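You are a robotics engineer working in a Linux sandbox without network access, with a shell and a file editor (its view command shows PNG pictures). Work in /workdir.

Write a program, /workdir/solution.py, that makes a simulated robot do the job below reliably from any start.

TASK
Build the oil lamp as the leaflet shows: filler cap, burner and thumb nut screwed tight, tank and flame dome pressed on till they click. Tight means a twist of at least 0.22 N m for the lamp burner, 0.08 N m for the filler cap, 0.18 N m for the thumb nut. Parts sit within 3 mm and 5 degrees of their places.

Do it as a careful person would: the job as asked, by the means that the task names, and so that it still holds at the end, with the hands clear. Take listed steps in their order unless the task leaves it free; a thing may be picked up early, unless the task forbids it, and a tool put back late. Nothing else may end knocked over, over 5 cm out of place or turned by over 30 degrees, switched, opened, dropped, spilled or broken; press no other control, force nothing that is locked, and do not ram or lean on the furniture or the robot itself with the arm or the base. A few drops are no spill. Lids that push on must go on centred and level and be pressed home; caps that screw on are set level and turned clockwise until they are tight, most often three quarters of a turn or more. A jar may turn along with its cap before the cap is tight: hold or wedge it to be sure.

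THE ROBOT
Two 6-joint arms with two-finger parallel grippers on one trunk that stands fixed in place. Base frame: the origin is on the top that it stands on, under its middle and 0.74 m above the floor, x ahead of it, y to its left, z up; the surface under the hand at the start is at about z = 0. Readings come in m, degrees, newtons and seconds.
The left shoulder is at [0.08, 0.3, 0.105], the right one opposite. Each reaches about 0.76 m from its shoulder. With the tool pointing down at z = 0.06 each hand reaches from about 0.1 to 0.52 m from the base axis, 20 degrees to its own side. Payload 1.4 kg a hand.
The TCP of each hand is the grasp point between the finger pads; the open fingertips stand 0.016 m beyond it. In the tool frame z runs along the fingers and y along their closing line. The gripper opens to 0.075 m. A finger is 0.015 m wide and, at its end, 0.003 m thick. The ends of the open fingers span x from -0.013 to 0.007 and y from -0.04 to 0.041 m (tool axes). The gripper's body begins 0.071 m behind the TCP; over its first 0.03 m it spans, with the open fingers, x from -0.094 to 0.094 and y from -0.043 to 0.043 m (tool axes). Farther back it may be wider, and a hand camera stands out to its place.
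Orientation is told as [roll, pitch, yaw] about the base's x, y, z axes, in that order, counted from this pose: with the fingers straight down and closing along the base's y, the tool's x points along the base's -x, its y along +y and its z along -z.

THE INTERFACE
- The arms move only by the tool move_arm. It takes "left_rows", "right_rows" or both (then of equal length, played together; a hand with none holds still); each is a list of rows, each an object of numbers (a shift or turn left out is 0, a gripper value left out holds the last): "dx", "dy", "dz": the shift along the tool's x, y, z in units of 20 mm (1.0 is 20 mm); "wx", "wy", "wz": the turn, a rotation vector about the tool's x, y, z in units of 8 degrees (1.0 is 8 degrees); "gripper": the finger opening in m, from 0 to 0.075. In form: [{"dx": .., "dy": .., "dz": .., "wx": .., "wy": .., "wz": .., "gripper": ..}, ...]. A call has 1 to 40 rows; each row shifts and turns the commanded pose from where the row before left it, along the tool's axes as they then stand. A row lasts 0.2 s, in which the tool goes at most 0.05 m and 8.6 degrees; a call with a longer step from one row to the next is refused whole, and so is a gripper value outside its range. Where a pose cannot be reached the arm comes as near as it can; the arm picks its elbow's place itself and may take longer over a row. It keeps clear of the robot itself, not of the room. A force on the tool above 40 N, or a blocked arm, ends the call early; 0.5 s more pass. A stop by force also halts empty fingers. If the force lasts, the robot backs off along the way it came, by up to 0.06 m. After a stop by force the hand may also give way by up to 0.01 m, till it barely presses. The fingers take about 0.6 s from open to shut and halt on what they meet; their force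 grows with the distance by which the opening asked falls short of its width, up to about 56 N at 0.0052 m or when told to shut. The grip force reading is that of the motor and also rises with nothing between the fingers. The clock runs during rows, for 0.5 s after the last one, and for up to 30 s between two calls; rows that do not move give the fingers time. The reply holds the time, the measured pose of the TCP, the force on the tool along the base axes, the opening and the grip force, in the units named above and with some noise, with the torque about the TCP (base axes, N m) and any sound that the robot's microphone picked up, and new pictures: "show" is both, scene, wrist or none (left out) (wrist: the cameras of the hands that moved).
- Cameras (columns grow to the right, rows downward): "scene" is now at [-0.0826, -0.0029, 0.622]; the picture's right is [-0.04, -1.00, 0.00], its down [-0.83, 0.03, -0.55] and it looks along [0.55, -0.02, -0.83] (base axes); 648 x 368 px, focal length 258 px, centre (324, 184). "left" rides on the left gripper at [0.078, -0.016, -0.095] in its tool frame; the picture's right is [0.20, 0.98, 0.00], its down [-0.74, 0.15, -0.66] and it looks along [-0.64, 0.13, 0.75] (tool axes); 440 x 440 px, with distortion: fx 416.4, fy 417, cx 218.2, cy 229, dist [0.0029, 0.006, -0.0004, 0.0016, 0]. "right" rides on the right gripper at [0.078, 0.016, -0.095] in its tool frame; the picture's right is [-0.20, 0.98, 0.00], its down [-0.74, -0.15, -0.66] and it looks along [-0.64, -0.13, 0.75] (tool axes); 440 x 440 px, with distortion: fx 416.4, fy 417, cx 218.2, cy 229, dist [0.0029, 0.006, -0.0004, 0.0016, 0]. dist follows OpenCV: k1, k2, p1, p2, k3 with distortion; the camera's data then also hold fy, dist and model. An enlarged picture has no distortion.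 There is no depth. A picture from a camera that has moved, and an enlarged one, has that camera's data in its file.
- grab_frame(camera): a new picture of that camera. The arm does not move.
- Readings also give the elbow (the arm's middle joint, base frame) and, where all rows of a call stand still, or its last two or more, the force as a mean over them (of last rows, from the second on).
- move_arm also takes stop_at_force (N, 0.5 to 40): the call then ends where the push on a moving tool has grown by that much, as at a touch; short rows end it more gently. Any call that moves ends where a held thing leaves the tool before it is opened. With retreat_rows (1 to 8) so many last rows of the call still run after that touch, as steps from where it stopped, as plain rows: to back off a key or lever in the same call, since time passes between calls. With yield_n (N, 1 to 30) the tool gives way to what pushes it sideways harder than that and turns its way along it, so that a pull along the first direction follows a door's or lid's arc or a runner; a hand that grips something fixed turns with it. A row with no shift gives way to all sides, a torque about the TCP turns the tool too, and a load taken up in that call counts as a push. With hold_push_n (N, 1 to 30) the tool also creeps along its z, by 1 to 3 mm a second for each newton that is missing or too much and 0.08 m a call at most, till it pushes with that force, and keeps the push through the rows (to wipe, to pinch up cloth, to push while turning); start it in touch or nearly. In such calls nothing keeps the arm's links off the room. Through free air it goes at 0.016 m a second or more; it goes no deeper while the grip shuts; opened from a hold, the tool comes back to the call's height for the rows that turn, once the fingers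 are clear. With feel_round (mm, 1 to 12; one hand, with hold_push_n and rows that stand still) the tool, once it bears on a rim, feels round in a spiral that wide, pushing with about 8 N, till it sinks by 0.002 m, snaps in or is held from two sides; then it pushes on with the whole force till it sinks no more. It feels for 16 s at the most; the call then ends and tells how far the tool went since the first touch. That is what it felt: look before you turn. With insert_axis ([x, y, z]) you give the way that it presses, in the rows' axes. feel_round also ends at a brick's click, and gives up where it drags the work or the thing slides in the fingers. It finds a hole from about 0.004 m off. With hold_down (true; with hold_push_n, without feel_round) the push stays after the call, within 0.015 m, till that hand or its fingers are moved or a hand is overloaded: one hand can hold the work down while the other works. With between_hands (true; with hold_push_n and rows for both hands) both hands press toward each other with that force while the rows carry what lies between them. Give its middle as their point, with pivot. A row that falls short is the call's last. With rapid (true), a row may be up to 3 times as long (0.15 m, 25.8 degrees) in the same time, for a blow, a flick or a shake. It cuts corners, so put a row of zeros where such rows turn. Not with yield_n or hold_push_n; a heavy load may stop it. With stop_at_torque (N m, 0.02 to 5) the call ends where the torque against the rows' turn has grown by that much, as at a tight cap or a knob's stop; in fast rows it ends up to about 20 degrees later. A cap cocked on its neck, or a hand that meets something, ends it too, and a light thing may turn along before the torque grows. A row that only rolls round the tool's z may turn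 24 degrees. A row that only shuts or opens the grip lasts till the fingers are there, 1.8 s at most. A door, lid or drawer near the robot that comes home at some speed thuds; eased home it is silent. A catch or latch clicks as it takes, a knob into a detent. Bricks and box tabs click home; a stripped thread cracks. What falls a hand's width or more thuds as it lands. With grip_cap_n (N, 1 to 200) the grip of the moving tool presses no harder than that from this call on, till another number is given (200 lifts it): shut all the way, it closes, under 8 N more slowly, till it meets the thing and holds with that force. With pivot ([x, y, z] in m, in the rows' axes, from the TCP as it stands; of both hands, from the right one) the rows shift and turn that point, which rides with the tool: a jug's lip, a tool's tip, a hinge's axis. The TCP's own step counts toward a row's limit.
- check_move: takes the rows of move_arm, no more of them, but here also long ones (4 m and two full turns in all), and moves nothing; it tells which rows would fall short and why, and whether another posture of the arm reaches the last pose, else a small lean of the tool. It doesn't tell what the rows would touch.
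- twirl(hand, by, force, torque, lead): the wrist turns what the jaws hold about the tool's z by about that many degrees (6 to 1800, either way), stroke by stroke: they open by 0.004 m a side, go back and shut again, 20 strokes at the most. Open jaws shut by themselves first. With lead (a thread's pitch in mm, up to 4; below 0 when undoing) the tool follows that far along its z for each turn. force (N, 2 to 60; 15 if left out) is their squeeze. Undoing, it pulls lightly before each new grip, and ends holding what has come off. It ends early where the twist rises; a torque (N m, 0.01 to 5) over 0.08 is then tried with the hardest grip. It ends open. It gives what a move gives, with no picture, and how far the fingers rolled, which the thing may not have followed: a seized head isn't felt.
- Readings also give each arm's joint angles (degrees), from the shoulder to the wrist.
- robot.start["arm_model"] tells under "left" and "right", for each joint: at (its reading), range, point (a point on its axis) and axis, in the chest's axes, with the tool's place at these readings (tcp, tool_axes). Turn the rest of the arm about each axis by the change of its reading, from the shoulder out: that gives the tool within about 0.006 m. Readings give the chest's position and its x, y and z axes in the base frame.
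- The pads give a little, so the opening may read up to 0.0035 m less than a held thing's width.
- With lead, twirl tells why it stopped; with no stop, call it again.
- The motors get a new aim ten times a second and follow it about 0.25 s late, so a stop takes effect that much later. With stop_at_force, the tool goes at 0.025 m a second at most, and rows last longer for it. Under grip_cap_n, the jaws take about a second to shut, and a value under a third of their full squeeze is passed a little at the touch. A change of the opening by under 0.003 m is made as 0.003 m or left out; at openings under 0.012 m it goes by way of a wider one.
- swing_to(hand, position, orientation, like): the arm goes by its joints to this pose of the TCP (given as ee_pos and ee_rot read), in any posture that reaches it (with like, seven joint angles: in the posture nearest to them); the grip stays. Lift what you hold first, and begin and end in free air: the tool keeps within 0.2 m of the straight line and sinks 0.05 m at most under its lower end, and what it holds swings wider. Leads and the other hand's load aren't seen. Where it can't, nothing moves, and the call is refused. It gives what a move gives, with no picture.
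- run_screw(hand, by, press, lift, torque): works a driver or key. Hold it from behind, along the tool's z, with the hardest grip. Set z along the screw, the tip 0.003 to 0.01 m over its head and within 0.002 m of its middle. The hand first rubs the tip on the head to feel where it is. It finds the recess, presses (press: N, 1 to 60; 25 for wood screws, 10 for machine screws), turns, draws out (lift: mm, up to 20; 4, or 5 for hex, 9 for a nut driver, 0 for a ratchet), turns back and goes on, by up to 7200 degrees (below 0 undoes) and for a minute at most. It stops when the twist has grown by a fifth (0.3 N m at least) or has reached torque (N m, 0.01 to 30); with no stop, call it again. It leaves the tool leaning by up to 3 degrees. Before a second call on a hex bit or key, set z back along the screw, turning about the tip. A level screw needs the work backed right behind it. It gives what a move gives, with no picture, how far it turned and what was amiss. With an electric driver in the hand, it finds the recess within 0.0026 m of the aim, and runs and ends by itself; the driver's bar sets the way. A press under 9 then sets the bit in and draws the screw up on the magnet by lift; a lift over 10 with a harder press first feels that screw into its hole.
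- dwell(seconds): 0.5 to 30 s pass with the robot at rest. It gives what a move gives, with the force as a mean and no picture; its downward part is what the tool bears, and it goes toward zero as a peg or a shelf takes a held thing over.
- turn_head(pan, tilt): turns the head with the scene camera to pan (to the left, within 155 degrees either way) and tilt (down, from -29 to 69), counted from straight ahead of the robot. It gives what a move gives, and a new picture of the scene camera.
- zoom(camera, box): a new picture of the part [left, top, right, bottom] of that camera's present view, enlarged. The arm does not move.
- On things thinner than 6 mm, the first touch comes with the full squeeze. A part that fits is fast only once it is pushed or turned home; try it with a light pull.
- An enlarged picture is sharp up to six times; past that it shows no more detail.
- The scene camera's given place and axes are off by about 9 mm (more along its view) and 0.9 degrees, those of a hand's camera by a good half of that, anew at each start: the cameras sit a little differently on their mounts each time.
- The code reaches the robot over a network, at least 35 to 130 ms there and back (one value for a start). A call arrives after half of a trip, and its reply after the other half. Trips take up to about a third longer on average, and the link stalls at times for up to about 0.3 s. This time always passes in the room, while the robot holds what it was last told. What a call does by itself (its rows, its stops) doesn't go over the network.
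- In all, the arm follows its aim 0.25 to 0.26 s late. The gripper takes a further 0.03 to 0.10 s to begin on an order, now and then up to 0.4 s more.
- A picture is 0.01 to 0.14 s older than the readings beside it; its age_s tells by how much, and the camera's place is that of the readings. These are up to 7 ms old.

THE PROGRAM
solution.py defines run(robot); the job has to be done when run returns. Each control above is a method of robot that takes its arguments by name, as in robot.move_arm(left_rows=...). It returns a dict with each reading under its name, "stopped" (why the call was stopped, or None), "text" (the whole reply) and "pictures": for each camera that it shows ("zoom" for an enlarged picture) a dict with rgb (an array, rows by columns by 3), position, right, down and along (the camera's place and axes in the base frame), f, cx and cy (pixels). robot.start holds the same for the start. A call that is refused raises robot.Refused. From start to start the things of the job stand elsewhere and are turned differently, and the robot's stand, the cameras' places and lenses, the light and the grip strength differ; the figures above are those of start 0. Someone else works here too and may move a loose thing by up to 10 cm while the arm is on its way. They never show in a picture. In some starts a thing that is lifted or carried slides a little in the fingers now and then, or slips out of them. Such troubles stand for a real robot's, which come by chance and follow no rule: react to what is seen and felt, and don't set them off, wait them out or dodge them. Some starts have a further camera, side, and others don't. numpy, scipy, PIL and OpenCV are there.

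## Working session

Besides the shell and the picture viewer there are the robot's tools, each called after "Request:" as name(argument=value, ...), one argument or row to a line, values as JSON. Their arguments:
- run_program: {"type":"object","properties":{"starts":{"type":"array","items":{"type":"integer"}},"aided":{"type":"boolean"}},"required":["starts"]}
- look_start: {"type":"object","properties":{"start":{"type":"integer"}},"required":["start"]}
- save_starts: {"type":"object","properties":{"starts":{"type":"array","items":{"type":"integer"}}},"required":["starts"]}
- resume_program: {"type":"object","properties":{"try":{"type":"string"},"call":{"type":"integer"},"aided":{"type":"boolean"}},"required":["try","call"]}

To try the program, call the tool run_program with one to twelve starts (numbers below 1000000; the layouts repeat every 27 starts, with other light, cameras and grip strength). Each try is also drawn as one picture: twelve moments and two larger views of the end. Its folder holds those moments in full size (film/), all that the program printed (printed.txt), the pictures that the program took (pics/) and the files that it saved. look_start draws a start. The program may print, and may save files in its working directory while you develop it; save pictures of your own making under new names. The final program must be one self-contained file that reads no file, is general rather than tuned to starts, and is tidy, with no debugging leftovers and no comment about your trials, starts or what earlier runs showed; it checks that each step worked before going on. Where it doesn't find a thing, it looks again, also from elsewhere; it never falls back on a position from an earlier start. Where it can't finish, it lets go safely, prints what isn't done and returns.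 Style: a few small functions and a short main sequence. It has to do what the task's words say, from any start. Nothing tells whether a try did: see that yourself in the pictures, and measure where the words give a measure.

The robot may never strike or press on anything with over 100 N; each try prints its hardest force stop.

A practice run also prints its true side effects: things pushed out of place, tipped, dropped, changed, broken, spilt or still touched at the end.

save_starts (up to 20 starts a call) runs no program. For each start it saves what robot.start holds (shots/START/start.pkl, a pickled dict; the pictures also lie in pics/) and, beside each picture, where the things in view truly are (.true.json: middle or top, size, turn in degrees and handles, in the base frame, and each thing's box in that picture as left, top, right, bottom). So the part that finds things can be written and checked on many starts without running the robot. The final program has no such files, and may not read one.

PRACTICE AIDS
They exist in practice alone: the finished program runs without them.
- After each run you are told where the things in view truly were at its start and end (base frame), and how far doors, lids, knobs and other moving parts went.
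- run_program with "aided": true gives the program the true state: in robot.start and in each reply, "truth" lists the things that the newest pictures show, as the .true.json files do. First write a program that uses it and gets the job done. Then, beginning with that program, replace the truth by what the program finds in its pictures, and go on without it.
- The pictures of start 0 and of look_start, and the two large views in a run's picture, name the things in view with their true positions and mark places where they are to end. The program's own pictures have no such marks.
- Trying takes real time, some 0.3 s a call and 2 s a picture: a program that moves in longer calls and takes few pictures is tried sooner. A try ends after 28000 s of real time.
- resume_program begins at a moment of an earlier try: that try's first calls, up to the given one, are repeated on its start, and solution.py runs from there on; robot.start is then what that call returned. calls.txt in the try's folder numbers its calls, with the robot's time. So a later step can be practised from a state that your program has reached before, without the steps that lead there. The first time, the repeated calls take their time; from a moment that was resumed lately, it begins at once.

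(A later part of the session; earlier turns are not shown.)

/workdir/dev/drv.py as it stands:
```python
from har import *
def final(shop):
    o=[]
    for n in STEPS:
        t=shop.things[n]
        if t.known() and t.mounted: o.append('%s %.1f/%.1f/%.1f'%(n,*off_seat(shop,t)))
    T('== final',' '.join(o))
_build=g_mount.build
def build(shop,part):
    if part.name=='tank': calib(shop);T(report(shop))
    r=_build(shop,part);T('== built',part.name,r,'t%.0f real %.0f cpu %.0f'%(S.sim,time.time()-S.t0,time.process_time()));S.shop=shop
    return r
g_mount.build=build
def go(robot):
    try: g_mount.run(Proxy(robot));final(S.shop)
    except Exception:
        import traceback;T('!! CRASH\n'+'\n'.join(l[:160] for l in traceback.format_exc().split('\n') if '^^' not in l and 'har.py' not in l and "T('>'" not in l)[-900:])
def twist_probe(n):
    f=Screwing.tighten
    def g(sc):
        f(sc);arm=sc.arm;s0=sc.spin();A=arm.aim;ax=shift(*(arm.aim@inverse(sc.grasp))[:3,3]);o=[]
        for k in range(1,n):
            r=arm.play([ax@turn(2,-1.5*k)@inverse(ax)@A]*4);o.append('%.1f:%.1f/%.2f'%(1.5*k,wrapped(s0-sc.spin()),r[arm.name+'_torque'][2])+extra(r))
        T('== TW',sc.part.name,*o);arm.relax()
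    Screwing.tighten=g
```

```bash
cd /workdir; wc -l src/*.py dev/*.py solution.py; cat solution.py; for k in 0 1 4 6; do echo "--- start $k"; grep '^==\|^!!' runs/020_start$k/trace.txt | cut -c1-220 | head -50; done
```

```text
   280 src/a_geometry.py
   156 src/b_things.py
   385 src/c_vision.py
   246 src/d_arm.py
   254 src/e_shop.py
   282 src/f_job.py
   360 src/g_mount.py
    23 dev/cal1.py
    52 dev/cal2.py
    35 dev/cal3.py
    13 dev/cal4.py
    27 dev/cal5.py
    12 dev/d1.py
    30 dev/d2.py
    18 dev/d3.py
    36 dev/d4.py
    59 dev/dims.py
    25 dev/drv.py
    27 dev/fake.py
    19 dev/fake2.py
   138 dev/har.py
    20 dev/k0.py
    78 dev/kin.py
    14 dev/kp1.py
    10 dev/kp2.py
    17 dev/kp3.py
     4 dev/l1.py
   118 dev/lib0.py
    25 dev/r1.py
    24 dev/s1.py
    25 dev/s2.py
     8 dev/s3.py
    16 dev/s4.py
    20 dev/s4b.py
    20 dev/s5.py
    16 dev/self1.py
    14 dev/t1.py
    16 dev/tile.py
     5 solution.py
  2927 total
import sys; sys.path.insert(0,'/workdir/dev')
from drv import *
def run(robot):
    if os.getcwd().endswith('start1'): twist_probe(16)
    go(robot)
--- start 0
!! tank: the stand is not where it was
== built tank True t279 real 292 cpu 64
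== built cap True t452 real 465 cpu 74
!! washer: the left arm was stopped: stopped in row 4 (left hand): the held thing left the tool; the commanded pose is now the measured one
== built washer True t557 real 555 cpu 88
== built burner True t774 real 827 cpu 100
== built wick True t834 real 884 cpu 106
== built collar True t892 real 941 cpu 115
== built dome True t966 real 1029 cpu 125
== built reflector True t1058 real 1138 cpu 133
!! nut: the left arm was stopped: out of reach
!! nut: the left arm was stopped: out of reach
!! nut: the left arm was stopped: out of reach
!! nut: the left arm was stopped: out of reach
!! nut: the left arm was stopped: out of reach
!! nut: the left arm was stopped: out of reach
!! nut: the left arm was stopped: out of reach
!! nut: the left arm was stopped: out of reach
!! nut: the left arm was stopped: out of reach
!! nut: the left arm was stopped: out of reach
!! nut: the left arm was stopped: out of reach
!! nut: the left arm was stopped: out of reach
== built nut False t1506 real 1539 cpu 210
!! not done: nut, chimney
== final tank 1.0/0.5/0.1 cap 0.1/0.6/0.6 washer 1.0/0.2/0.1 burner 0.2/0.5/0.3 wick 1.2/1.6/0.4 collar 0.4/0.2/0.3 dome 0.1/-0.2/0.5 reflector 0.1/0.1/2.0
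--- start 1
== built tank True t200 real 218 cpu 40
== TW cap 1.5:0.1/0.00 3.0:1.1/0.09 4.5:2.6/0.13 6.0:3.8/0.13 7.5:5.5/0.16 9.0:6.7/0.17 10.5:8.3/0.19 12.0:9.9/0.20 13.5:11.4/0.19 15.0:12.8/0.15 16.5:14.4/0.21 18.0:15.6/0.20 19.5:16.2/0.36 21.0:17.5/0.37 22.5:18.6/0.38
== built cap True t392 real 409 cpu 51
== built washer True t454 real 473 cpu 59
== TW burner 1.5:0.1/0.02 3.0:0.2/0.28 4.5:0.6/0.44 6.0:1.6/0.52 7.5:2.8/0.63 9.0:4.0/0.65 10.5:5.1/0.70 12.0:6.5/0.73 13.5:7.7/0.81 15.0:8.8/0.86 16.5:11.0/0.75 18.0:12.1/0.82 19.5:13.7/0.81 21.0:15.7/0.68 22.5:17.4/0.6
== built burner True t678 real 757 cpu 70
== built wick True t743 real 825 cpu 78
== built collar True t837 real 936 cpu 93
== built dome True t906 real 1019 cpu 101
!! reflector: the reflector is not in the grip
!! reflector: the reflector is not in the grip
!! reflector: the reflector is not in the grip
!! reflector: the reflector is not in the grip
!! reflector: the reflector is not in the grip
!! reflector: the reflector is not in the grip
!! reflector: the reflector is not in the grip
!! reflector: the reflector is not in the grip
!! reflector: the reflector is not in the grip
!! reflector: the reflector is not in the grip
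!! reflector: the reflector is not in the grip
!! reflector: the reflector is not in the grip
== built reflector False t1373 real 1438 cpu 168
!! not done: reflector, nut, chimney
== final tank 0.7/0.4/0.5 cap 0.0/0.7/0.3 washer 1.1/0.1/0.5 burner 0.4/0.8/0.2 wick 1.1/1.7/0.2 collar 0.6/0.1/0.2 dome 0.6/-0.3/1.7
--- start 4
!! tank: the lamp is not where it was
== built tank True t356 real 380 cpu 67
== built cap True t523 real 552 cpu 78
== built washer True t582 real 617 cpu 85
!! burner: no way to move the burner
!! burner: no way to move the burner
!! burner: no way to move the burner
!! burner: no way to move the burner
!! burner: no way to move the burner
!! burner: no way to move the burner
!! burner: no way to move the burner
!! burner: no way to move the burner
!! burner: no way to move the burner
!! burner: no way to move the burner
!! burner: no way to move the burner
!! burner: no way to move the burner
== built burner False t709 real 805 cpu 151
!! not done: burner, wick, collar, dome, reflector, nut, chimney
== final tank 0.7/0.3/0.5 cap 0.3/0.7/0.8 washer 1.4/0.0/0.4
--- start 6
!! tank: the left arm was stopped: stopped in row 22 (left hand): the force on the tool passed its limit at 47 N (the readings are from after the stop); the commanded pose is now the measured one
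== built tank True t305 real 313 cpu 60
!! cap: no free way for the arm
!! cap: no free way for the arm
!! cap: no free way for the arm
!! cap: no free way for the arm
!! cap: no free way for the arm
!! cap: no free way for the arm
!! cap: no free way for the arm
!! cap: no free way for the arm
!! cap: no free way for the arm
!! cap: no free way for the arm
!! cap: no free way for the arm
!! cap: no free way for the arm
== built cap False t728 real 904 cpu 155
!! not done: cap, washer, burner, wick, collar, dome, reflector, nut, chimney
== final tank 0.9/0.4/0.6
```

```bash
cd /workdir; cat src/a_geometry.py src/b_things.py
```

```text
"""Builds the oil lamp as the leaflet shows.

Every thing on the table has a mesh whose edges are fitted to the pictures.  One Kalman filter
holds the places of the things together with the errors of the arms and the cameras, so each
picture improves both.  Lengths are in m (shapes in mm) and angles in degrees.
"""
import collections
import itertools
import re

import cv2
import numpy as np
from scipy.spatial import ConvexHull
from scipy.spatial.distance import cdist
from scipy.spatial.transform import Rotation

cv2.setNumThreads(1)
MM = 1e-3
UP = np.array([0.0, 0.0, 1.0])


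class Trouble(Exception):
    """A step did not work out."""


# ---------------------------------------------------------------- poses

def turn(axis, degrees):
    """Pose that turns about the x, y or z axis (0, 1, 2)."""
    c, s = np.cos(np.radians(degrees)), np.sin(np.radians(degrees))
    i, j = (axis + 1) % 3, (axis + 2) % 3
    T = np.eye(4)
    T[i, i], T[i, j], T[j, i], T[j, j] = c, -s, s, c
    return T


def shift(x=0.0, y=0.0, z=0.0):
    T = np.eye(4)
    T[:3, 3] = x, y, z
    return T


def inverse(T):
    out = np.eye(4)
    out[:3, :3] = T[:3, :3].T
    out[:3, 3] = -T[:3, :3].T @ T[:3, 3]
    return out


def carry(T, points):
    return np.asarray(points, float) @ T[:3, :3].T + T[:3, 3]


def nudged(T, step):
    """T turned about its own origin by step[:3] (radians) and shifted by step[3:]."""
    out = T.copy()
    out[:3, :3] = cv2.Rodrigues(np.array(step[:3], float))[0] @ T[:3, :3]
    out[:3, 3] += step[3:]
    return out


def between(A, B):
    """The step that nudges A into B."""
    return np.r_[Rotation.from_matrix(B[:3, :3] @ A[:3, :3].T).as_rotvec(), B[:3, 3] - A[:3, 3]]


def straight(A, B, step=0.01, angle=4.0):
    """Poses on the straight way from A (left out) to B."""
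    d = between(A, B)
    n = int(np.ceil(max(length(d[3:]) / step, np.degrees(length(d[:3])) / angle, 1e-6)))
    return [nudged(A, d * (i + 1) / n) for i in range(n)]


def length(v):
    return np.sqrt(np.sum(np.square(v), axis=-1))


def unit(v):
    return v / np.maximum(length(v), 1e-12)[..., None]


def heading(v):
    return np.degrees(np.arctan2(v[1], v[0]))


def lean(T):
    """Angle between a pose's z axis and the vertical."""
    return np.degrees(np.arccos(np.clip(T[2, 2], -1, 1)))


def wrapped(degrees):
    return (degrees + 180) % 360 - 180


def spun_like(T, other):
    """T turned about its own z axis till it is most like the other pose."""
    M = T[:3, :3].T @ other[:3, :3]
    return T @ turn(2, heading([M[0, 0] + M[1, 1], M[1, 0] - M[0, 1]]))


# ---------------------------------------------------------------- the arms' geometry

SIDE = {"left": -1, "right": 1}
DOWN = np.diag([-1.0, 1.0, -1.0, 1.0])
LOWEST = np.array([-148.0, -88, 18, -88, 2, -118])
HIGHEST = np.array([173.0, 118, 175, 88, 178, 118])
UPPER_ARM, FOREARM, WRIST, HAND = 0.264, (0.245, 0.06), 0.074, (0.044, 0.0, 0.1663)
LINK_MASSES = np.array([1.24, 0.85, 0.46, 0.35, 0.51])


def base_of(hand):
    return np.array([0.06, -0.3 * SIDE[hand], 0.105])


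def chain(hand, q):
    """Pose of the TCP, and a point and the direction of each joint's axis."""
    s = SIDE[hand]
    foot = shift(*base_of(hand)) @ turn(2, s * q[0])
    shoulder = foot @ shift(0.02) @ turn(1, q[1])
    elbow = shoulder @ shift(z=UPPER_ARM) @ turn(1, q[2] - 90)
    pitch = elbow @ shift(FOREARM[0], 0, FOREARM[1]) @ turn(1, q[3] - 90)
    roll = pitch @ shift(z=-WRIST) @ turn(0, -s * (q[4] - 90)) @ turn(2, -s * q[5]) @ DOWN
    points = np.array([T[:3, 3] for T in (foot, shoulder, elbow, pitch, roll, roll)])
    across = foot[:3, 1]
    axes = np.array([s * UP, across, across, across, -s * pitch[:3, 0], s * roll[:3, 2]])
    return roll @ shift(*HAND), points, axes


def tool_pose(hand, q):
    return chain(hand, q)[0]


def joints_for(hand, T):
    """Joint angles that give this pose of the TCP; NaN where it is out of reach."""
    s = SIDE[hand]
    wrist = T[:3, 3] - T[:3, :3] @ HAND - base_of(hand)
    azimuth = heading(wrist)
    M = turn(2, -azimuth) @ T @ DOWN
    pitch = np.arctan2(M[0, 2], M[2, 2])
    out = np.hypot(*wrist[:2]) - 0.02 + WRIST * np.sin(pitch)
    up = wrist[2] + WRIST * np.cos(pitch)
    fore = np.hypot(*FOREARM)
    cosine = (out ** 2 + up ** 2 - UPPER_ARM ** 2 - fore ** 2) / (2 * UPPER_ARM * fore)
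    if abs(cosine) > 1:
        return np.full(6, np.nan)
    bend = np.arccos(cosine)
    shoulder = np.arctan2(out, up) - np.arctan2(fore * np.sin(bend), UPPER_ARM + fore * cosine)
    elbow = bend + np.arctan2(FOREARM[1], FOREARM[0])
    return np.degrees([s * np.radians(azimuth), shoulder, elbow, pitch + np.pi - shoulder - elbow,
                       np.pi / 2 + s * np.arcsin(np.clip(M[1, 2], -1, 1)), -s * np.arctan2(M[1, 0], M[1, 1])])


def joint_room(q):
    """Degrees to the nearest end stop of a joint."""
    return np.nan_to_num(np.minimum(q - LOWEST, HIGHEST - q).min(), nan=-99.0)


def weight_torques(hand, q):
    """What the arm's own weight lays on each joint, in N m."""
    T, points, axes = chain(hand, q)
    middles = np.vstack([(points[1:4] + points[2:5]) / 2, points[4], points[4] + 0.084 * T[:3, 2]])
    borne = LINK_MASSES * (np.arange(1, 6) >= np.arange(6)[:, None])
    levers = borne @ middles - borne.sum(1)[:, None] * points
    return np.sum(axes * np.cross(levers, -9.81 * UP), axis=1)


def pose_of(position, rpy):
    return shift(*position) @ turn(2, rpy[2]) @ turn(1, rpy[1]) @ turn(0, rpy[0]) @ DOWN


def camera_pose(picture):
    u, _, v = np.linalg.svd(np.array([picture["right"], picture["down"], picture["along"]]).T)
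    T = shift(*picture["position"])
    T[:3, :3] = u @ v
    return T


# ---------------------------------------------------------------- meshes

def skin(grid):
    """Solid from a grid of points that closes on itself both ways."""
    here = np.arange(grid.size // 3).reshape(grid.shape[:2])
    beside, above = np.roll(here, -1, 0), np.roll(here, -1, 1)
    across = np.roll(beside, -1, 1)
    return grid.reshape(-1, 3), np.stack([here, beside, across, here, across, above], axis=-1).reshape(-1, 3)


def lathe(profile, at=(0, 0, 0), sides=36):
    """Solid of revolution from a closed, counter-clockwise loop of (radius, height)."""
    r, z = np.array(profile, float).T
    a = (np.arange(sides)[:, None] + 0.5) * 2 * np.pi / sides
    r = np.maximum(r, 0.01) * (np.sqrt(2) if sides == 4 else 1)
    return skin(np.stack([r * np.cos(a), r * np.sin(a), z + 0 * a], axis=-1) + at)


def loft(sections):
    """Solid through rectangles (z, x from, x to, y from, y to), listed by rising z."""
    rings = np.array([[(x1, y1, z), (x0, y1, z), (x0, y0, z), (x1, y0, z)] for z, x0, x1, y0, y1 in sections], float)
    first, last = (0.999 * ring.mean(0) + 0.001 * ring for ring in rings[[0, -1]])
    return skin(np.array([first, *rings, last]).swapaxes(0, 1))


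def hull(points):
    points = np.array(points, float)
    solid = ConvexHull(points)
    a, b, c = points[solid.simplices.T]
    outward = np.sum(np.cross(b - a, c - a) * solid.equations[:, :3], axis=1) > 0
    return points, np.where(outward[:, None], solid.simplices, solid.simplices[:, ::-1])


def corners(xs, ys, zs):
    return np.array(list(itertools.product(xs, ys, zs)), float)


def box(xs, ys, zs, rounding=0.0):
    if not rounding:
        return hull(corners(xs, ys, zs))
    octant = unit(np.array([v for v in itertools.product(range(4), repeat=3) if sum(v) == 3], float))
    signs = corners((-1, 1), (-1, 1), (-1, 1))
    return hull((corners(xs, ys, zs)[:, None] + rounding * signs[:, None] * (octant - 1)).reshape(-1, 3))


def placed(T, solid):
    return carry(T, solid[0]), solid[1]


class Mesh:
    """Triangles of several solids (given in mm), with the two faces that meet at each edge."""

    def __init__(self, *solids):
        starts = np.cumsum([0] + [len(points) for points, _ in solids])
        self.points = np.vstack([points for points, _ in solids]) * MM
        self.faces = np.vstack([faces + start for (_, faces), start in zip(solids, starts)])
        a, b, c = self.points[self.faces.T]
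        normals = np.cross(b - a, c - a)
        self.normals, self.areas, self.middles = unit(normals), length(normals) / 2, (a + b + c) / 3
        ends = np.sort(np.stack([self.faces, np.roll(self.faces, -1, 1)], axis=-1).reshape(-1, 2))
        order = np.lexsort(ends.T)
        self.edges, self.sides = ends[order[::2]], order.reshape(-1, 2) // 3
        self.sharp = np.sum(np.prod(self.normals[self.sides], axis=1), axis=1) < np.cos(np.radians(40))
        self.real = length(self.points[self.edges, :2]).max(1) > 0.05 * MM
        self.centre = (self.points.min(0) + self.points.max(0)) / 2
        self.radius = length(self.points - self.centre).max()

    def facing(self, eye):
        return np.sum(self.normals * (eye - self.middles), axis=1) > 0

    def outline(self, eye, count):
        """Points spread over the edges that may show from eye: edge numbers and fractions."""
        front = self.facing(eye)[self.sides]
        chosen = np.flatnonzero(self.real & ((front[:, 0] != front[:, 1]) | (self.sharp & front.any(1))))
        a, b = self.points[self.edges[chosen].T]
        seen = length(unit(a - eye) - unit(b - eye))
        ends = np.cumsum(seen)
        along = (np.arange(count) + 0.5) * ends[-1] / count
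        i = np.searchsorted(ends, along)
        return chosen[i], 1 - (ends[i] - along) / seen[i]

    def samples(self, count, eye=None):
        """Points spread over the faces, or over those that are turned to eye."""
        slant = 1 if eye is None else np.maximum(np.sum(self.normals * unit(eye - self.middles), axis=1), 0)
        seen = np.cumsum(self.areas * slant)
        faces = self.faces[np.searchsorted(seen, (np.arange(count) + 0.5) * seen[-1] / count)]
        shares = np.random.default_rng(0).dirichlet((1.5, 1.5, 1.5), count)
        return np.sum(self.points[faces] * shares[..., None], axis=1)

    def hides(self, T, points):
        """Which points lie behind the mesh, with T and the points in a camera's frame."""
        centre = carry(T, self.centre)
        beside = length(np.cross(unit(points), centre)) > self.radius
        hidden = np.zeros(len(points), bool)
        if beside.all():
            return hidden
        a, b, c = carry(T, self.points)[self.faces[self.facing(inverse(T)[:3, 3])].T]
        planes = [np.cross(b, a), np.cross(c, b), np.cross(a, c)]
        rays = points[~beside]
        ray, face = np.nonzero((rays @ planes[0].T >= 0) & (rays @ planes[1].T >= 0) & (rays @ planes[2].T >= 0))
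        share = np.sum(a * planes[1], axis=1)[face] / np.sum(rays[ray] * sum(planes)[face], axis=1)
        hidden[np.flatnonzero(~beside)[ray[(1 - share) * length(rays[ray]) > 0.3 * MM]]] = True
        return hidden
from a_geometry import *


# ---------------------------------------------------------------- the things

TABLE_TINT = np.array([0.12, -0.13, 4.95])
COLOURS = {  # ranges of log red/green, log green/blue and log brightness, relative to the table's
    "black": ((-0.15, -0.06), (0.1, 0.22), (-1.5, -0.55)),
    "green": ((-1.0, -0.5), (0.25, 0.6), (-1.0, 0.0)),
    "red": ((0.6, 1.3), (0.05, 0.32), (-1.0, -0.1)),
    "brass": ((0.08, 0.35), (0.7, 1.7), (-1.3, 0.1)),
    "copper": ((0.33, 0.65), (0.28, 0.65), (-1.2, -0.1)),
    "cork": ((0.09, 0.18), (0.45, 0.6), (-0.6, 0.1)),
    "wood": ((-0.04, 0.04), (0.34, 0.46), (-0.6, 0.15)),
    "white": ((-0.12, -0.04), (0.16, 0.28), (-0.1, 0.6)),
    "glass": ((-0.13, -0.055), (0.025, 0.1), (-0.45, -0.05)),
    "table": ((-0.02, 0.02), (-0.03, 0.04), (-0.7, 0.3)),
}


class Thing:
    """A part, a fixture, a hand or a camera, posed in its parent's frame."""

    def __init__(self, name, mesh=None, colour=None, blocks=()):
        self.name, self.mesh, self.colour, self.blocks = name, mesh, colour, list(blocks)
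        self.parent = self.local = self.slot = self.q = self.table = self.lens = None
        self.mounted = False

    def known(self):
        return self.q is not None or (self.local is not None and (self.parent is None or self.parent.known()))


def block(xs, ys, zs, T=np.eye(4), rounded=False):
    """A box (mm) that the arms keep clear of."""
    low, high = np.array([xs, ys, zs], float).T * MM
    return T @ shift(*(low + high) / 2), (high - low) / 2, rounded


def drum(radius, zs, x=0, y=0, T=np.eye(4)):
    """An upright cylinder (mm) that the arms keep clear of."""
    return block((x - radius, x + radius), (y - radius, y + radius), zs, T, True)


def make_stand():
    def clip(T, half, out):
        return placed(T, loft([(z, -half, half, out + lead, out + 3) for z, lead in ((5, 0), (18, 0), (23.5, 2.9))]))

    bay = shift(0, -32)
    clips = [clip(bay @ turn(2, a) @ shift(x), 12, 29.8) for a in (0, 180) for x in (-42, 42)]
    clips += [clip(bay @ turn(2, a), 16.8, 66.1) for a in (90, 270)]
    post = lathe([(0, 5), (7, 5), (7, 151), (4, 151), (4, 197.4), (2.9, 199.2), (0, 199.2)], (-16, 61, 0), 4)
    stud = lathe([(0, 190), (2.95, 190), (2.95, 210), (2, 211), (0, 211)], (-16, 61, 0), 16)
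    return Thing("stand", Mesh(box((-81, 81), (-79, 79), (0, 10), 1.5), post, stud, *clips), "black",
                 [block((-81, 81), (-79, 79), (0, 10)), block((-69, 69), (-62, -2), (10, 23.5)),
                  block((-23, -9), (54, 68), (10, 151)), block((-20, -12), (57, 65), (151, 211))])


def make_tank():
    neck = lathe([(7.7, 40), (16.9, 40), (16.9, 64.2), (15.1, 66), (7.7, 66)], (-16, 0, 0))
    filler = lathe([(5.4, 40), (7.7, 40), (7.7, 59), (6.6, 60), (5.4, 60)], (46, 0, 0), 24)
    return Thing("tank", Mesh(box((-65, 65), (-29, 29), (0, 49.9), 3.5), neck, filler), "green",
                 [block((-65, 65), (-29, 29), (0, 50)), drum(17, (50, 66), -16), drum(8, (50, 60), 46)])


def make_reflector():
    facing = turn(0, 90)
    dish = lathe([(0, 29.3), (25, 31.1), (50, 36.5), (50, 37.6), (25, 32.2), (0, 30.4)], (0, -6.9, 0), 24)
    sleeve = lathe([(4.25, 0), (7.75, 0), (7.75, 48.1), (4.25, 48.1)], sides=4)
    return Thing("reflector", Mesh(sleeve, box((-6, 6), (-29.6, -7), (0.1, 3.4)), placed(facing, dish)), "mirror",
                 [block((-8, 8), (-8, 8), (0, 48)), drum(50, (35, 38), 0, -7, facing), drum(35, (29, 35), 0, -7, facing)])


def make_rack():
    socket = lathe([(5.5, 5), (13, 5), (13, 38.5), (5.5, 38.5)], sides=20)
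    peg = lathe([(0, 5), (7, 5), (7, 69), (3.9, 69), (3.9, 98), (0, 98)], (-80, 25, 0), 4)
    rails = [((x - 2, x + 2), (-17, 17), (5, 18)) for x in (50, 90)]
    board = ((-124, 114), (-43, 43), (0, 8))
    return Thing("rack", Mesh(box(*board, 1.5), socket, peg, *(box(*rail) for rail in rails)), "wood",
                 [block(*board), drum(13, (8, 38.5)), block((-87, -73), (18, 32), (8, 98)), *(block(*r) for r in rails)])


def make_leaflet():
    sheet = hull([(x, y + dy, z) for x in (-210, 210) for y, z in ((-95, 1.5), (55.5, 262)) for dy in (0, 1)])
    leaning = shift(0, -0.096) @ turn(0, -30)
    return Thing("leaflet", Mesh(sheet), "white",
                 [block((-210, 210), (0, 80), (0, 305), leaning), block((-210, 210), (-10, 100), (0, 150))])


def make_trunk():
    drums = [(55, (0, 15), 0, 0), (42, (0, 700), -12, 0), (60, (0, 150), 60, 300), (60, (0, 150), 60, -300)]
    plates = [((22, 98), (y - 100, y + 100), (0, 6)) for y in (-300, 300)]
    solids = [lathe([(0, 0), (r, 0), (r, min(top, 300)), (0, min(top, 300))], (x, y, 0), 12) for r, (_, top), x, y in drums]
    return Thing("trunk", Mesh(*solids, *(box(*plate) for plate in plates)), "black",
                 [drum(*d) for d in drums] + [block(*plate) for plate in plates])


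def make_round(name, colour, profile, *drums, sides=36):
    return Thing(name, Mesh(lathe(profile, sides=sides)), colour, [drum(r, (z0, z1)) for r, z0, z1 in drums])


def make_things():
    return [
        make_leaflet(), make_stand(), make_tank(), make_rack(),
        make_round("cap", "red", [(0, 0), (12.4, 0), (12.4, 10.9), (12.2, 10.9), (12.2, 13.1), (12, 13.8),
                                  (11.5, 14.3), (10.8, 14.5), (0, 14.5)], (12.5, 0, 15)),
        make_round("washer", "cork", [(17.75, 0), (25, 0), (25, 3.5), (17.75, 3.5)], (25, 0, 3.5)),
        make_round("burner", "brass", [(0, 0), (22, 0), (22, 18), (16, 18), (16, 24), (13, 24), (13, 33), (12, 34),
                                       (8, 34), (8, 44), (6.75, 44), (5.5, 38), (5.5, 20), (0, 20)],
                   (22, 0, 18), (16, 18, 24), (13, 24, 34), (8, 34, 44)),
        make_round("wick", "white", [(0, 0), (3, 0), (4.55, 3), (4.55, 101), (3, 104), (0, 104)], (4.5, 0, 104), sides=16),
        make_round("collar", "brass", [(16.6, 0), (29, 0), (29, 19.1), (28.1, 19.6), (26.2, 16), (26.2, 4), (16.6, 4)],
                   (29, 0, 20)),
        make_round("dome", "copper", [(7, 0), (18, 0), (18, 25), (15.2, 34), (9.05, 39.2), (7, 38.15)], (18, 0, 39)),
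        make_round("nut", "brass", [(3.3, 0), (7.5, 0), (7.5, 4.2), (12.8, 4.2), (12.8, 14), (3.3, 14)], (13, 0, 14)),
        make_round("chimney", "glass", [(0, 0), (25.4, 0), (25.4, 25.5), (33.2, 43.5), (36, 60.5), (32.6, 78.3),
                                        (22.5, 104.8), (19.9, 119.5), (19.9, 160), (0, 160)],
                   (26, 0, 28), (36, 28, 85), (30, 85, 100), (23, 100, 115), (20, 115, 160)),
        make_reflector(),
    ]


FINGER = [(-62, -70, 5.9, 1.8, 24.9), (-54.3, -66.6, 6.4, 3.3, 24.9), (-42, -55.7, 6.4, 2.55, 19.8),
          (-12.2, -29.2, 6.4, 0.75, 7.4), (6.1, -13.1, 6.2, 0, 4.2), (16, -4.9, 5.5, 0.2, 2.9)]


def finger_mesh(gap):
    """Both fingers; only their outer part has edges true enough to be fitted."""
    half = gap / MM / 2
    mesh = Mesh(loft([(z, x0, x1, half + y0, half + y1) for z, x0, x1, y0, y1 in FINGER]),
                loft([(z, x0, x1, -half - y1, -half - y0) for z, x0, x1, y0, y1 in FINGER]))
    mesh.real = mesh.points[mesh.edges, 2].min(1) > -0.045
    return mesh


FINGER_BALLS = np.array([(x, y, z, r) for z, y, r, xs in (
    (13, 1.5, 3, (3, -3)), (5, 2, 3.5, (3, -4, -10)), (-3, 2.5, 4, (2, -8, -17)), (-12, 4, 5, (1, -11, -24)),
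    (-25, 7, 8, (-1, -17, -33)), (-41, 11, 10, (-4, -25, -46)), (-59, 14, 12, (-6, -32, -58, -84))) for x in xs]) * MM
BODY_BALLS = np.array([(x, y, -92, 23) for x in (-72, -44, -16) for y in (-24, 24)]
                      + [(-44, 0, z, 38) for z in (-125, -160)]) * MM
STALK_BALLS = np.array([(82, 16, -102, 23), (55, 11, -112, 12), (30, 7, -120, 12), (5, 3, -128, 12)]) * MM
LINK_BALLS = [(1, 2, 0.5, 45), (1, 2, 0.75, 45), (2, 3, 0, 60), (2, 3, 0.25, 55), (2, 3, 0.5, 50), (2, 3, 0.75, 50),
              (3, 4, 0, 55), (3, 4, 1, 45)]


def hand_balls(hand, gap):
    """Balls (x, y, z, radius) that cover the gripper and its camera, in the tool's frame."""
    finger = FINGER_BALLS + (0, gap / 2, 0, 0)
    return np.vstack([finger, finger * (1, -1, 1, 1), BODY_BALLS, STALK_BALLS * (1, SIDE[hand], 1, 1)])


def arm_balls(hand, q, balls):
    """Those balls, and others along the arm's links and round its wrist motor, in the base frame."""
    T, joints, axes = chain(hand, q)
    links = [(*joints[a] + share * (joints[b] - joints[a]), r * MM) for a, b, share, r in LINK_BALLS]
    motor = [(*joints[i] - 0.06 * SIDE[hand] * axes[4], 0.04) for i in (3, 4)]
    return np.vstack([np.c_[carry(T, balls[:, :3]), balls[:, 3]], motor, links])
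```

```bash
cd /workdir; cat src/c_vision.py
```

```text
from b_things import *


# ---------------------------------------------------------------- pictures

class Picture:
    """A picture without distortion from the camera that the Thing `camera` stands for."""

    def __init__(self, camera, data):
        self.camera, self.f, self.centre = camera, float(data["f"]), np.array([data["cx"], data["cy"]], float)
        self.rgb = cv2.GaussianBlur(np.asarray(data["rgb"], np.float32), (0, 0), 0.8)
        self.size = np.array(self.rgb.shape[1::-1])
        grey = self.rgb.mean(2, keepdims=True)
        vivid = 2 * self.rgb - 1.3 * grey
        scale = 0.5 / (cv2.GaussianBlur(grey, (0, 0), 2.5)[..., None] + 40)
        self.slopes = [cv2.Sobel(vivid, -1, *way, ksize=1) * scale for way in ((1, 0), (0, 1))]
        self.faint = 0.012 + 2 * np.median(np.hypot(*map(length, self.slopes)))
        self.maps = {}

    def pixels(self, points):
        return points[..., :2] / np.maximum(points[..., 2:], 1e-3) * self.f + self.centre

    def holds(self, uv, border=2):
        return np.all((uv >= border) & (uv < self.size - border), axis=-1)

    def read(self, image, uv):
        """The image's values at an array of pixel places."""
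        flat = uv.reshape(-1, 2).astype(np.float32)
        rows = np.resize(flat, (len(flat) // 1024 + 1, 1024, 2))
        values = cv2.remap(image, rows, None, cv2.INTER_LINEAR).reshape(-1, *image.shape[2:])
        return values[:len(flat)].reshape(uv.shape[:-1] + image.shape[2:])

    def steps(self, uv, normals, reach):
        """Edges met within reach along each normal: their offsets and strengths (0 to 1)."""
        offsets = np.arange(-reach, reach + 1.0)
        along = normals[:, ::-1] * (1, -1)
        lines = uv[:, None] + offsets[:, None] * normals[:, None]
        gx, gy = (sum(self.read(g, lines + k * along[:, None]) for k in (-2, 0, 2)) / 3 for g in self.slopes)
        nx, ny = normals.T[..., None, None]
        size, askew = length(gx * nx + gy * ny), length(gx * ny - gy * nx)
        before, here, after = size[:, :-2], size[:, 1:-1], size[:, 2:]
        strength = np.maximum(here - 1.5 * askew[:, 1:-1], 0) * ((here > before) & (here >= after))
        fraction = 0.5 * (after - before) / np.maximum(2 * here - before - after, 1e-9)
        return offsets[1:-1] + np.clip(fraction, -0.5, 0.5), strength ** 2 / (strength ** 2 + self.faint ** 2)

    def grain(self, blur):
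        """The direction of the edges near each pixel, as cosine and sine of its double."""
        if blur not in self.maps:
            gx, gy = self.slopes
            xx, yy, xy = (np.sum(a * b, axis=2) for a, b in ((gx, gx), (gy, gy), (gx, gy)))
            pair = np.dstack([xx - yy, 2 * xy]) / (xx + yy + self.faint ** 2)[..., None]
            self.maps[blur] = cv2.GaussianBlur(pair, (0, 0), blur) * np.hypot(1, 0.7 * blur)
        return self.maps[blur]

    def erase(self, uv):
        """Wipes out the edges at these pixels, so that no other thing is matched to them."""
        keep = np.ones(self.rgb.shape[:2], np.float32)
        keep[uv[:, 1].astype(int), uv[:, 0].astype(int)] = 0
        keep = cv2.erode(keep, np.ones((5, 5), np.uint8))[..., None]
        self.slopes, self.maps = [slopes * keep for slopes in self.slopes], {"tints": self.tints()}

    def tints(self):
        """Red against green, green against blue and brightness, all relative to the table's."""
        if "tints" not in self.maps:
            r, g, b = np.log(self.rgb + 8).transpose(2, 0, 1)
            tints = np.dstack([r - g, g - b, (r + g + b) / 3])
            table = (tints[..., 0] > 0) & (tints[..., 1] < -0.06) & (self.rgb.mean(2) > 60)
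            if table.mean() > 0.1 or self.camera.table is None:
                self.camera.table = np.median(tints[table], axis=0) if table.any() else TABLE_TINT
            self.maps["tints"] = tints - self.camera.table.astype(np.float32)
        return self.maps["tints"]

    def likeness(self, colour):
        """How well each pixel suits a colour (0 to 1); a mirror may show any."""
        if colour == "mirror":
            return 1 - 0.4 * self.likeness("table")
        if colour not in self.maps:
            low, high = np.array(COLOURS[colour], np.float32).T
            beyond = np.maximum(np.maximum(low - self.tints(), self.tints() - high), 0) / np.float32([0.04, 0.04, 0.15])
            self.maps[colour] = np.exp(-0.5 * np.sum(beyond ** 2, axis=2))
        return self.maps[colour]


# ---------------------------------------------------------------- what is known

JOINT_OFFSETS = np.radians([1.2, 0.7, 0.7, 2.2, 1.0, 2.5])
JOINT_GIVE = np.radians([0, 0.035, 0.05, 0.55, 0.7, 0])
JOINT_SLACK = np.radians([0.06, 0.06, 0.06, 0.1, 0.1, 0.1])


def doubt(tilt=0.0, yaw=0.0, across=0.0, up=0.0):
    """Standard deviations of a pose, from degrees and mm."""
    return np.r_[np.radians([tilt, tilt, yaw]), np.array([across, across, up]) * MM]


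def skew(v):
    return np.array([[0, -v[2], v[1]], [v[2], 0, -v[0]], [-v[1], v[0], 0]])


class World:
    """The things, and a Kalman filter over the errors of their poses and of the arms' joints."""

    def __init__(self):
        self.things = {}
        self.x = np.zeros(0)
        self.P = np.zeros((0, 0))

    def add(self, thing, size=6):
        thing.slot = slice(len(self.x), len(self.x) + size)
        self.x, self.P = np.pad(self.x, (0, size)), np.pad(self.P, (0, size))
        self.things[thing.name] = thing
        return thing

    def add_hand(self, name, q):
        hand = self.add(Thing(name), 18)
        hand.q = q
        self.forget(hand, np.r_[JOINT_OFFSETS, 0.25 * JOINT_GIVE, JOINT_SLACK])
        self.x[hand.slot][6:12] = JOINT_GIVE
        return hand

    def forget(self, thing, sigma):
        self.x[thing.slot], self.P[thing.slot], self.P[:, thing.slot] = 0, 0, 0
        self.loosen(thing, sigma)

    def loosen(self, thing, sigma):
        self.P[thing.slot, thing.slot] += np.diag(np.square(sigma))

    def put(self, thing, T, sigma, parent=None):
        """The thing is at T in its parent's frame, give or take sigma."""
        thing.parent, thing.local = parent, T
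        self.forget(thing, sigma)

    def hand_over(self, thing, parent, sigma):
        """The thing stays where it is and moves with another parent from now on."""
        self.put(thing, inverse(self.pose(parent)) @ self.pose(thing), sigma, parent)

    def moved(self, hand, q):
        """New readings of an arm: the farther it went, the more its slack has changed."""
        way = np.abs(q - hand.q)
        keep = np.exp(-np.minimum(way, 1) * 0.15 - way.max() / 40)
        slack = np.arange(hand.slot.stop - 6, hand.slot.stop)
        self.x[slack] *= keep
        self.P[slack] *= keep[:, None]
        self.P[:, slack] *= keep
        self.P[slack, slack] += (1 - keep ** 2) * JOINT_SLACK ** 2
        hand.q = q

    def age(self, camera):
        """A little fresh doubt before each picture keeps the filter willing to learn."""
        self.loosen(camera, doubt(0.02, 0.02, 0.04, 0.04))
        if camera.parent:
            self.loosen(camera.parent, np.r_[0.015 * JOINT_OFFSETS, np.zeros(12)])

    def joint_errors(self, hand, q):
        offset, give, slack = self.x[hand.slot].reshape(3, 6)
        return np.degrees(offset + give * weight_torques(hand.name, q) + slack)

    def placed(self):
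        return [thing for thing in self.things.values() if thing.local is not None and thing.known()]

    def pose(self, thing):
        if thing is None:
            return np.eye(4)
        if thing.q is not None:
            return tool_pose(thing.name, thing.q + self.joint_errors(thing, thing.q))
        return self.pose(thing.parent) @ nudged(thing.local, self.x[thing.slot])

    def seen_from(self, other, thing):
        return inverse(self.pose(other)) @ self.pose(thing)

    def twists(self, thing):
        """How each state turns and shifts the thing, about the base's origin."""
        if thing is None:
            return np.zeros((6, len(self.x)))
        J = self.twists(thing.parent)
        if thing.q is not None:
            _, points, axes = chain(thing.name, thing.q + self.joint_errors(thing, thing.q))
            joints = np.vstack([axes.T, np.cross(points, axes).T])
            J[:, thing.slot] = np.hstack([joints, joints * weight_torques(thing.name, thing.q), joints])
        else:
            R = self.pose(thing.parent)[:3, :3]
            J[:, thing.slot] = np.block([[R, 0 * R], [skew(self.pose(thing)[:3, 3]) @ R, R]])
        return J

    def relative_twists(self, other, thing):
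        """The same relative to another thing, in that one's frame."""
        T = inverse(self.pose(other))
        R = T[:3, :3]
        return np.block([[R, 0 * R], [skew(T[:3, 3]) @ R, R]]) @ (self.twists(thing) - self.twists(other))

    def spread(self, other, thing, point):
        """Covariance of a point of the thing, in the other thing's frame."""
        at = carry(self.seen_from(other, thing), point)
        G = np.hstack([-skew(at), np.eye(3)]) @ self.relative_twists(other, thing)
        return G @ self.P @ G.T

    # ------------------------------------------------------------ fitting

    def arms_before(self, camera):
        """Middles (camera frame) and radii of the balls that cover the arms before a camera."""
        balls = np.vstack([arm_balls(hand.name, hand.q + self.joint_errors(hand, hand.q),
                                     hand_balls(hand.name, 0)[2 * len(FINGER_BALLS):])
                           for hand in self.things.values() if hand.q is not None and hand is not camera.parent])
        at = carry(inverse(self.pose(camera)), balls[:, :3])
        return at[at[:, 2] > 0.02], balls[at[:, 2] > 0.02, 3]

    def in_sight(self, picture, points):
        """Which points (camera frame) are in the picture with nothing known before them."""
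        seen = picture.holds(picture.pixels(points), 4) & (points[:, 2] > 0.02)
        for thing in self.placed():
            if thing.mesh and thing.colour != "glass":
                seen[seen] = ~thing.mesh.hides(self.seen_from(picture.camera, thing), points[seen])
        at, radii = self.arms_before(picture.camera)
        before = length(at) < length(points)[:, None]
        return seen & ~np.any(before & (length(np.cross(unit(points)[:, None], at)) < radii), axis=1)

    def edge_points(self, picture, thing, count=400):
        """Visible points on the thing's edges, in its own frame, with their normals in the picture."""
        T = self.seen_from(picture.camera, thing)
        points, normals = edge_points(picture, thing.mesh, T, 8 * count)
        inside = np.flatnonzero(picture.holds(picture.pixels(carry(T, points))))
        inside = inside[::len(inside) // count + 1]
        seen = inside[self.in_sight(picture, carry(T, points[inside]))]
        return points[seen], normals[seen]

    def slide(self, picture, thing):
        """Coarse match: moves the estimate across the picture to where its edges suit best."""
        points, normals = self.edge_points(picture, thing, 200)
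        if len(points) < 12:
            return
        at = carry(self.seen_from(picture.camera, thing), points)
        G = self.relative_twists(picture.camera, thing)
        middle = at.mean(0)
        H = picture.f / middle[2] * np.c_[np.eye(2), -middle[:2] / middle[2]] @ np.c_[-skew(middle), np.eye(3)] @ G
        S = H @ self.P @ H.T + np.eye(2)
        reach = np.minimum(3.5 * np.sqrt(np.diag(S)), 200)
        step = max(1.5, reach.max() / 30)
        shifts = corners(*(np.arange(-(r // step), r // step + 1) * step for r in reach), [0])[:, :2]
        gain = self.P @ H.T @ np.linalg.inv(S)
        twists = shifts @ (G @ gain).T
        uv = picture.pixels(at + np.cross(twists[:, None, :3], at) + twists[:, None, 3:])
        score = match(picture, uv, normals, round(step)) - 0.005 * np.sum(shifts @ np.linalg.inv(S) * shifts, axis=1)
        self.x = self.x + gain @ shifts[np.argmax(score)]

    def refine(self, picture, thing, prior, widths):
        """Pulls the thing's edges onto the picture's, with ever less tolerance; gives their support."""
        points, normals = self.edge_points(picture, thing)
        if len(points) < 25:
            return None
        at = carry(self.seen_from(picture.camera, thing), points)
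        start = picture.pixels(at)
        noise = np.hypot(0.7, 0.2 * MM * picture.f / at[:, 2].mean())
        offsets, strengths = picture.steps(start, normals, int(3 * noise * widths[0]) + 2)
        for width in widths:
            at = carry(self.seen_from(picture.camera, thing), points)
            gaps = offsets - np.sum((picture.pixels(at) - start) * normals, axis=1)[:, None]
            near = strengths * np.exp(-0.5 * (gaps / (noise * width)) ** 2)
            gap, support = np.take_along_axis(gaps, near.argmax(1)[:, None], 1)[:, 0], near.max(1)
            pull = picture.f / at[:, 2:] * np.c_[normals, -np.sum(normals * at[:, :2], axis=1) / at[:, 2]]
            A = np.c_[np.cross(at, pull), pull]
            weights = support / (support + 0.2) * min(1, 40 / len(points)) / (noise ** 2 * max(width, 1))
            G = self.relative_twists(picture.camera, thing)
            information = A.T @ (weights[:, None] * A)
            gain = self.P @ G.T @ np.linalg.inv(np.eye(6) + information @ G @ self.P @ G.T)
            self.x = prior + gain @ A.T @ (weights * (gap + A @ G @ (self.x - prior)))
        return support.mean(), self.P - gain @ information @ G @ self.P

    def fit(self, picture, thing, least=0.45, wide=6.0):
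        """Fits the thing to the picture and keeps the result if it is good; gives its quality."""
        prior, middle = self.x, carry(self.seen_from(picture.camera, thing), thing.mesh.centre)
        if not picture.holds(picture.pixels(middle), -picture.f * thing.mesh.radius / max(middle[2], 0.02)):
            return 0.0
        self.slide(picture, thing)
        for widths in ([wide, wide, 0.7 * wide, 0.5 * wide], [0.5 * wide, 2, 2, 1.5], [1.5, 1, 1, 1]):
            result = self.refine(picture, thing, prior, widths)
            if result is None:
                self.x = prior
                return 0.0
        quality, P = result
        change = self.x - prior
        surprise = change @ np.linalg.pinv(self.P, 1e-10, hermitian=True) @ change
        if quality < least or surprise > 40:
            self.x = prior
            return 0.0
        self.P = (P + P.T) / 2
        return quality

    def refit(self, picture, thing, least, doubts):
        """Fits a thing that may have moved by one of these doubts; a larger one must fit clearly better."""
        saved, best = (self.x, self.P), (0.0, self.x, self.P)
        for sigma in doubts:
            self.x, self.P = saved[0], saved[1].copy()
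            self.loosen(thing, sigma)
            quality = self.fit(picture, thing, least)
            if quality > 1.12 * best[0]:
                best = quality, self.x, self.P
        quality, self.x, self.P = best
        return quality

    # ------------------------------------------------------------ searching

    def colour_share(self, picture, thing):
        """How much of the thing's visible surface has the colour that it should have."""
        T = self.seen_from(picture.camera, thing)
        points = carry(T, thing.mesh.samples(150, inverse(T)[:3, 3]))
        points = points[self.in_sight(picture, points)]
        return picture.read(picture.likeness(thing.colour), picture.pixels(points)).mean() if len(points) else 0.0

    def covered(self, picture):
        """Mask of the pixels that show the arms or a known thing on which nothing lies."""
        mask = np.zeros(picture.rgb.shape[:2], np.uint8)
        for at, radius in zip(*self.arms_before(picture.camera)):
            cv2.circle(mask, picture.pixels(at).astype(int).tolist(), int(picture.f * radius * length(at) / at[2] ** 2), 1, -1)
        for thing in self.placed():
            if thing.mesh and thing.name != "rack":
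                points = carry(self.seen_from(picture.camera, thing), thing.mesh.points)
                for face in thing.mesh.faces[np.all(points[thing.mesh.faces, 2] > 0.02, axis=1)]:
                    cv2.fillConvexPoly(mask, picture.pixels(points[face]).astype(np.int32), 1)
        return cv2.dilate(mask, np.ones((7, 7), np.uint8))

    def explain(self, picture, thing):
        """Takes a known thing's edges out of the picture."""
        points = self.edge_points(picture, thing, int(8000 * thing.mesh.radius) + 300)[0]
        picture.erase(picture.pixels(carry(self.seen_from(picture.camera, thing), points)))

    def guesses(self, picture, thing, rests, spots, step):
        """Scores and poses, best first, of the thing lying in one of the rests at one of the spots."""
        view = inverse(self.pose(picture.camera))
        mesh, likeness, fresh = thing.mesh, picture.likeness(thing.colour), 1 - np.float32(0.6) * self.covered(picture)
        middles = carry(view, spots + carry(rests[0], mesh.centre))
        if not len(spots) or middles[:, 2].max() < 0.03:
            return []
        scale = picture.f / np.median(middles[middles[:, 2] > 0.03, 2])
        nearby = cv2.blur(likeness, (int(1.2 * mesh.radius * scale) + 1,) * 2)
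        spots = spots[(picture.read(nearby, picture.pixels(middles)) > 0.06) & (middles[:, 2] > 0.03)]
        cell = np.unique(spots // (0.16 * picture.f / scale), axis=0, return_inverse=True)[1].ravel()
        found = []
        for group, rest in itertools.product([spots[cell == c] for c in np.unique(cell)], rests):
            T = view @ shift(*group.mean(0)) @ rest
            eye, moves = inverse(T)[:3, 3], (group - group.mean(0))[:, None] @ view[:3, :3].T
            inside = carry(T, mesh.samples(40, eye))
            colour = picture.read(likeness, picture.pixels(inside[~mesh.hides(T, inside)] + moves)).mean(1)
            good = np.flatnonzero(colour > max(0.12, 0.5 * colour.max()))
            if len(good):
                points, normals = edge_points(picture, mesh, T, 120)
                seen = ~mesh.hides(T, carry(T, points))
                uv = picture.pixels(carry(T, points[seen]) + moves[good])
                score = match(picture, uv, normals[seen], int(np.ceil(0.7 * step * scale))) + 0.3 * colour[good]
                score *= picture.read(fresh, uv).mean(1)
                found.append((score.max(), shift(*group[good[score.argmax()]]) @ rest))
        return sorted(found, key=lambda guess: -guess[0])

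    def search(self, picture, thing, rests, spots, step, doubt_of, tries):
        """Tries the best guesses in turn; gives the merit and the fitted pose of each."""
        saved = self.x.copy(), self.P.copy(), thing.parent, thing.local
        tried, results = [], []
        for _, T in self.guesses(picture, thing, rests, spots, step):
            if len(tried) < tries and all(apart(thing.mesh, T, other) > 0.3 * thing.mesh.radius for other in tried):
                tried.append(T)
                self.put(thing, T, doubt_of(thing, T))
                quality = self.fit(picture, thing, 0.2)
                if quality:
                    results.append((quality * (0.4 + 0.6 * self.colour_share(picture, thing)), self.pose(thing)))
                self.x, self.P, thing.parent, thing.local = saved[0].copy(), saved[1].copy(), *saved[2:]
        return sorted(results, key=lambda result: -result[0])


def apart(mesh, A, B):
    """How far the mesh's points lie apart in two poses, on average."""
    return length(carry(A, mesh.points[::7]) - carry(B, mesh.points[::7])).mean()


def edge_points(picture, mesh, T, count):
    """Points on the edges of a mesh posed at T before the camera, and their normals in the picture."""
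    edges, fractions = mesh.outline(inverse(T)[:3, 3], count)
    a, b = mesh.points[mesh.edges[edges].T]
    along = unit(picture.pixels(carry(T, b)) - picture.pixels(carry(T, a)))
    return a + fractions[:, None] * (b - a), along[:, ::-1] * (1, -1)


def match(picture, uv, normals, blur):
    """How well edges with these normals suit the picture, for each set of pixel places."""
    nx, ny = normals.T
    return np.mean(np.minimum(np.sum(picture.read(picture.grain(blur), uv) * np.c_[nx * nx - ny * ny, 2 * nx * ny],
                                     axis=-1), 0.8), axis=-1)
```

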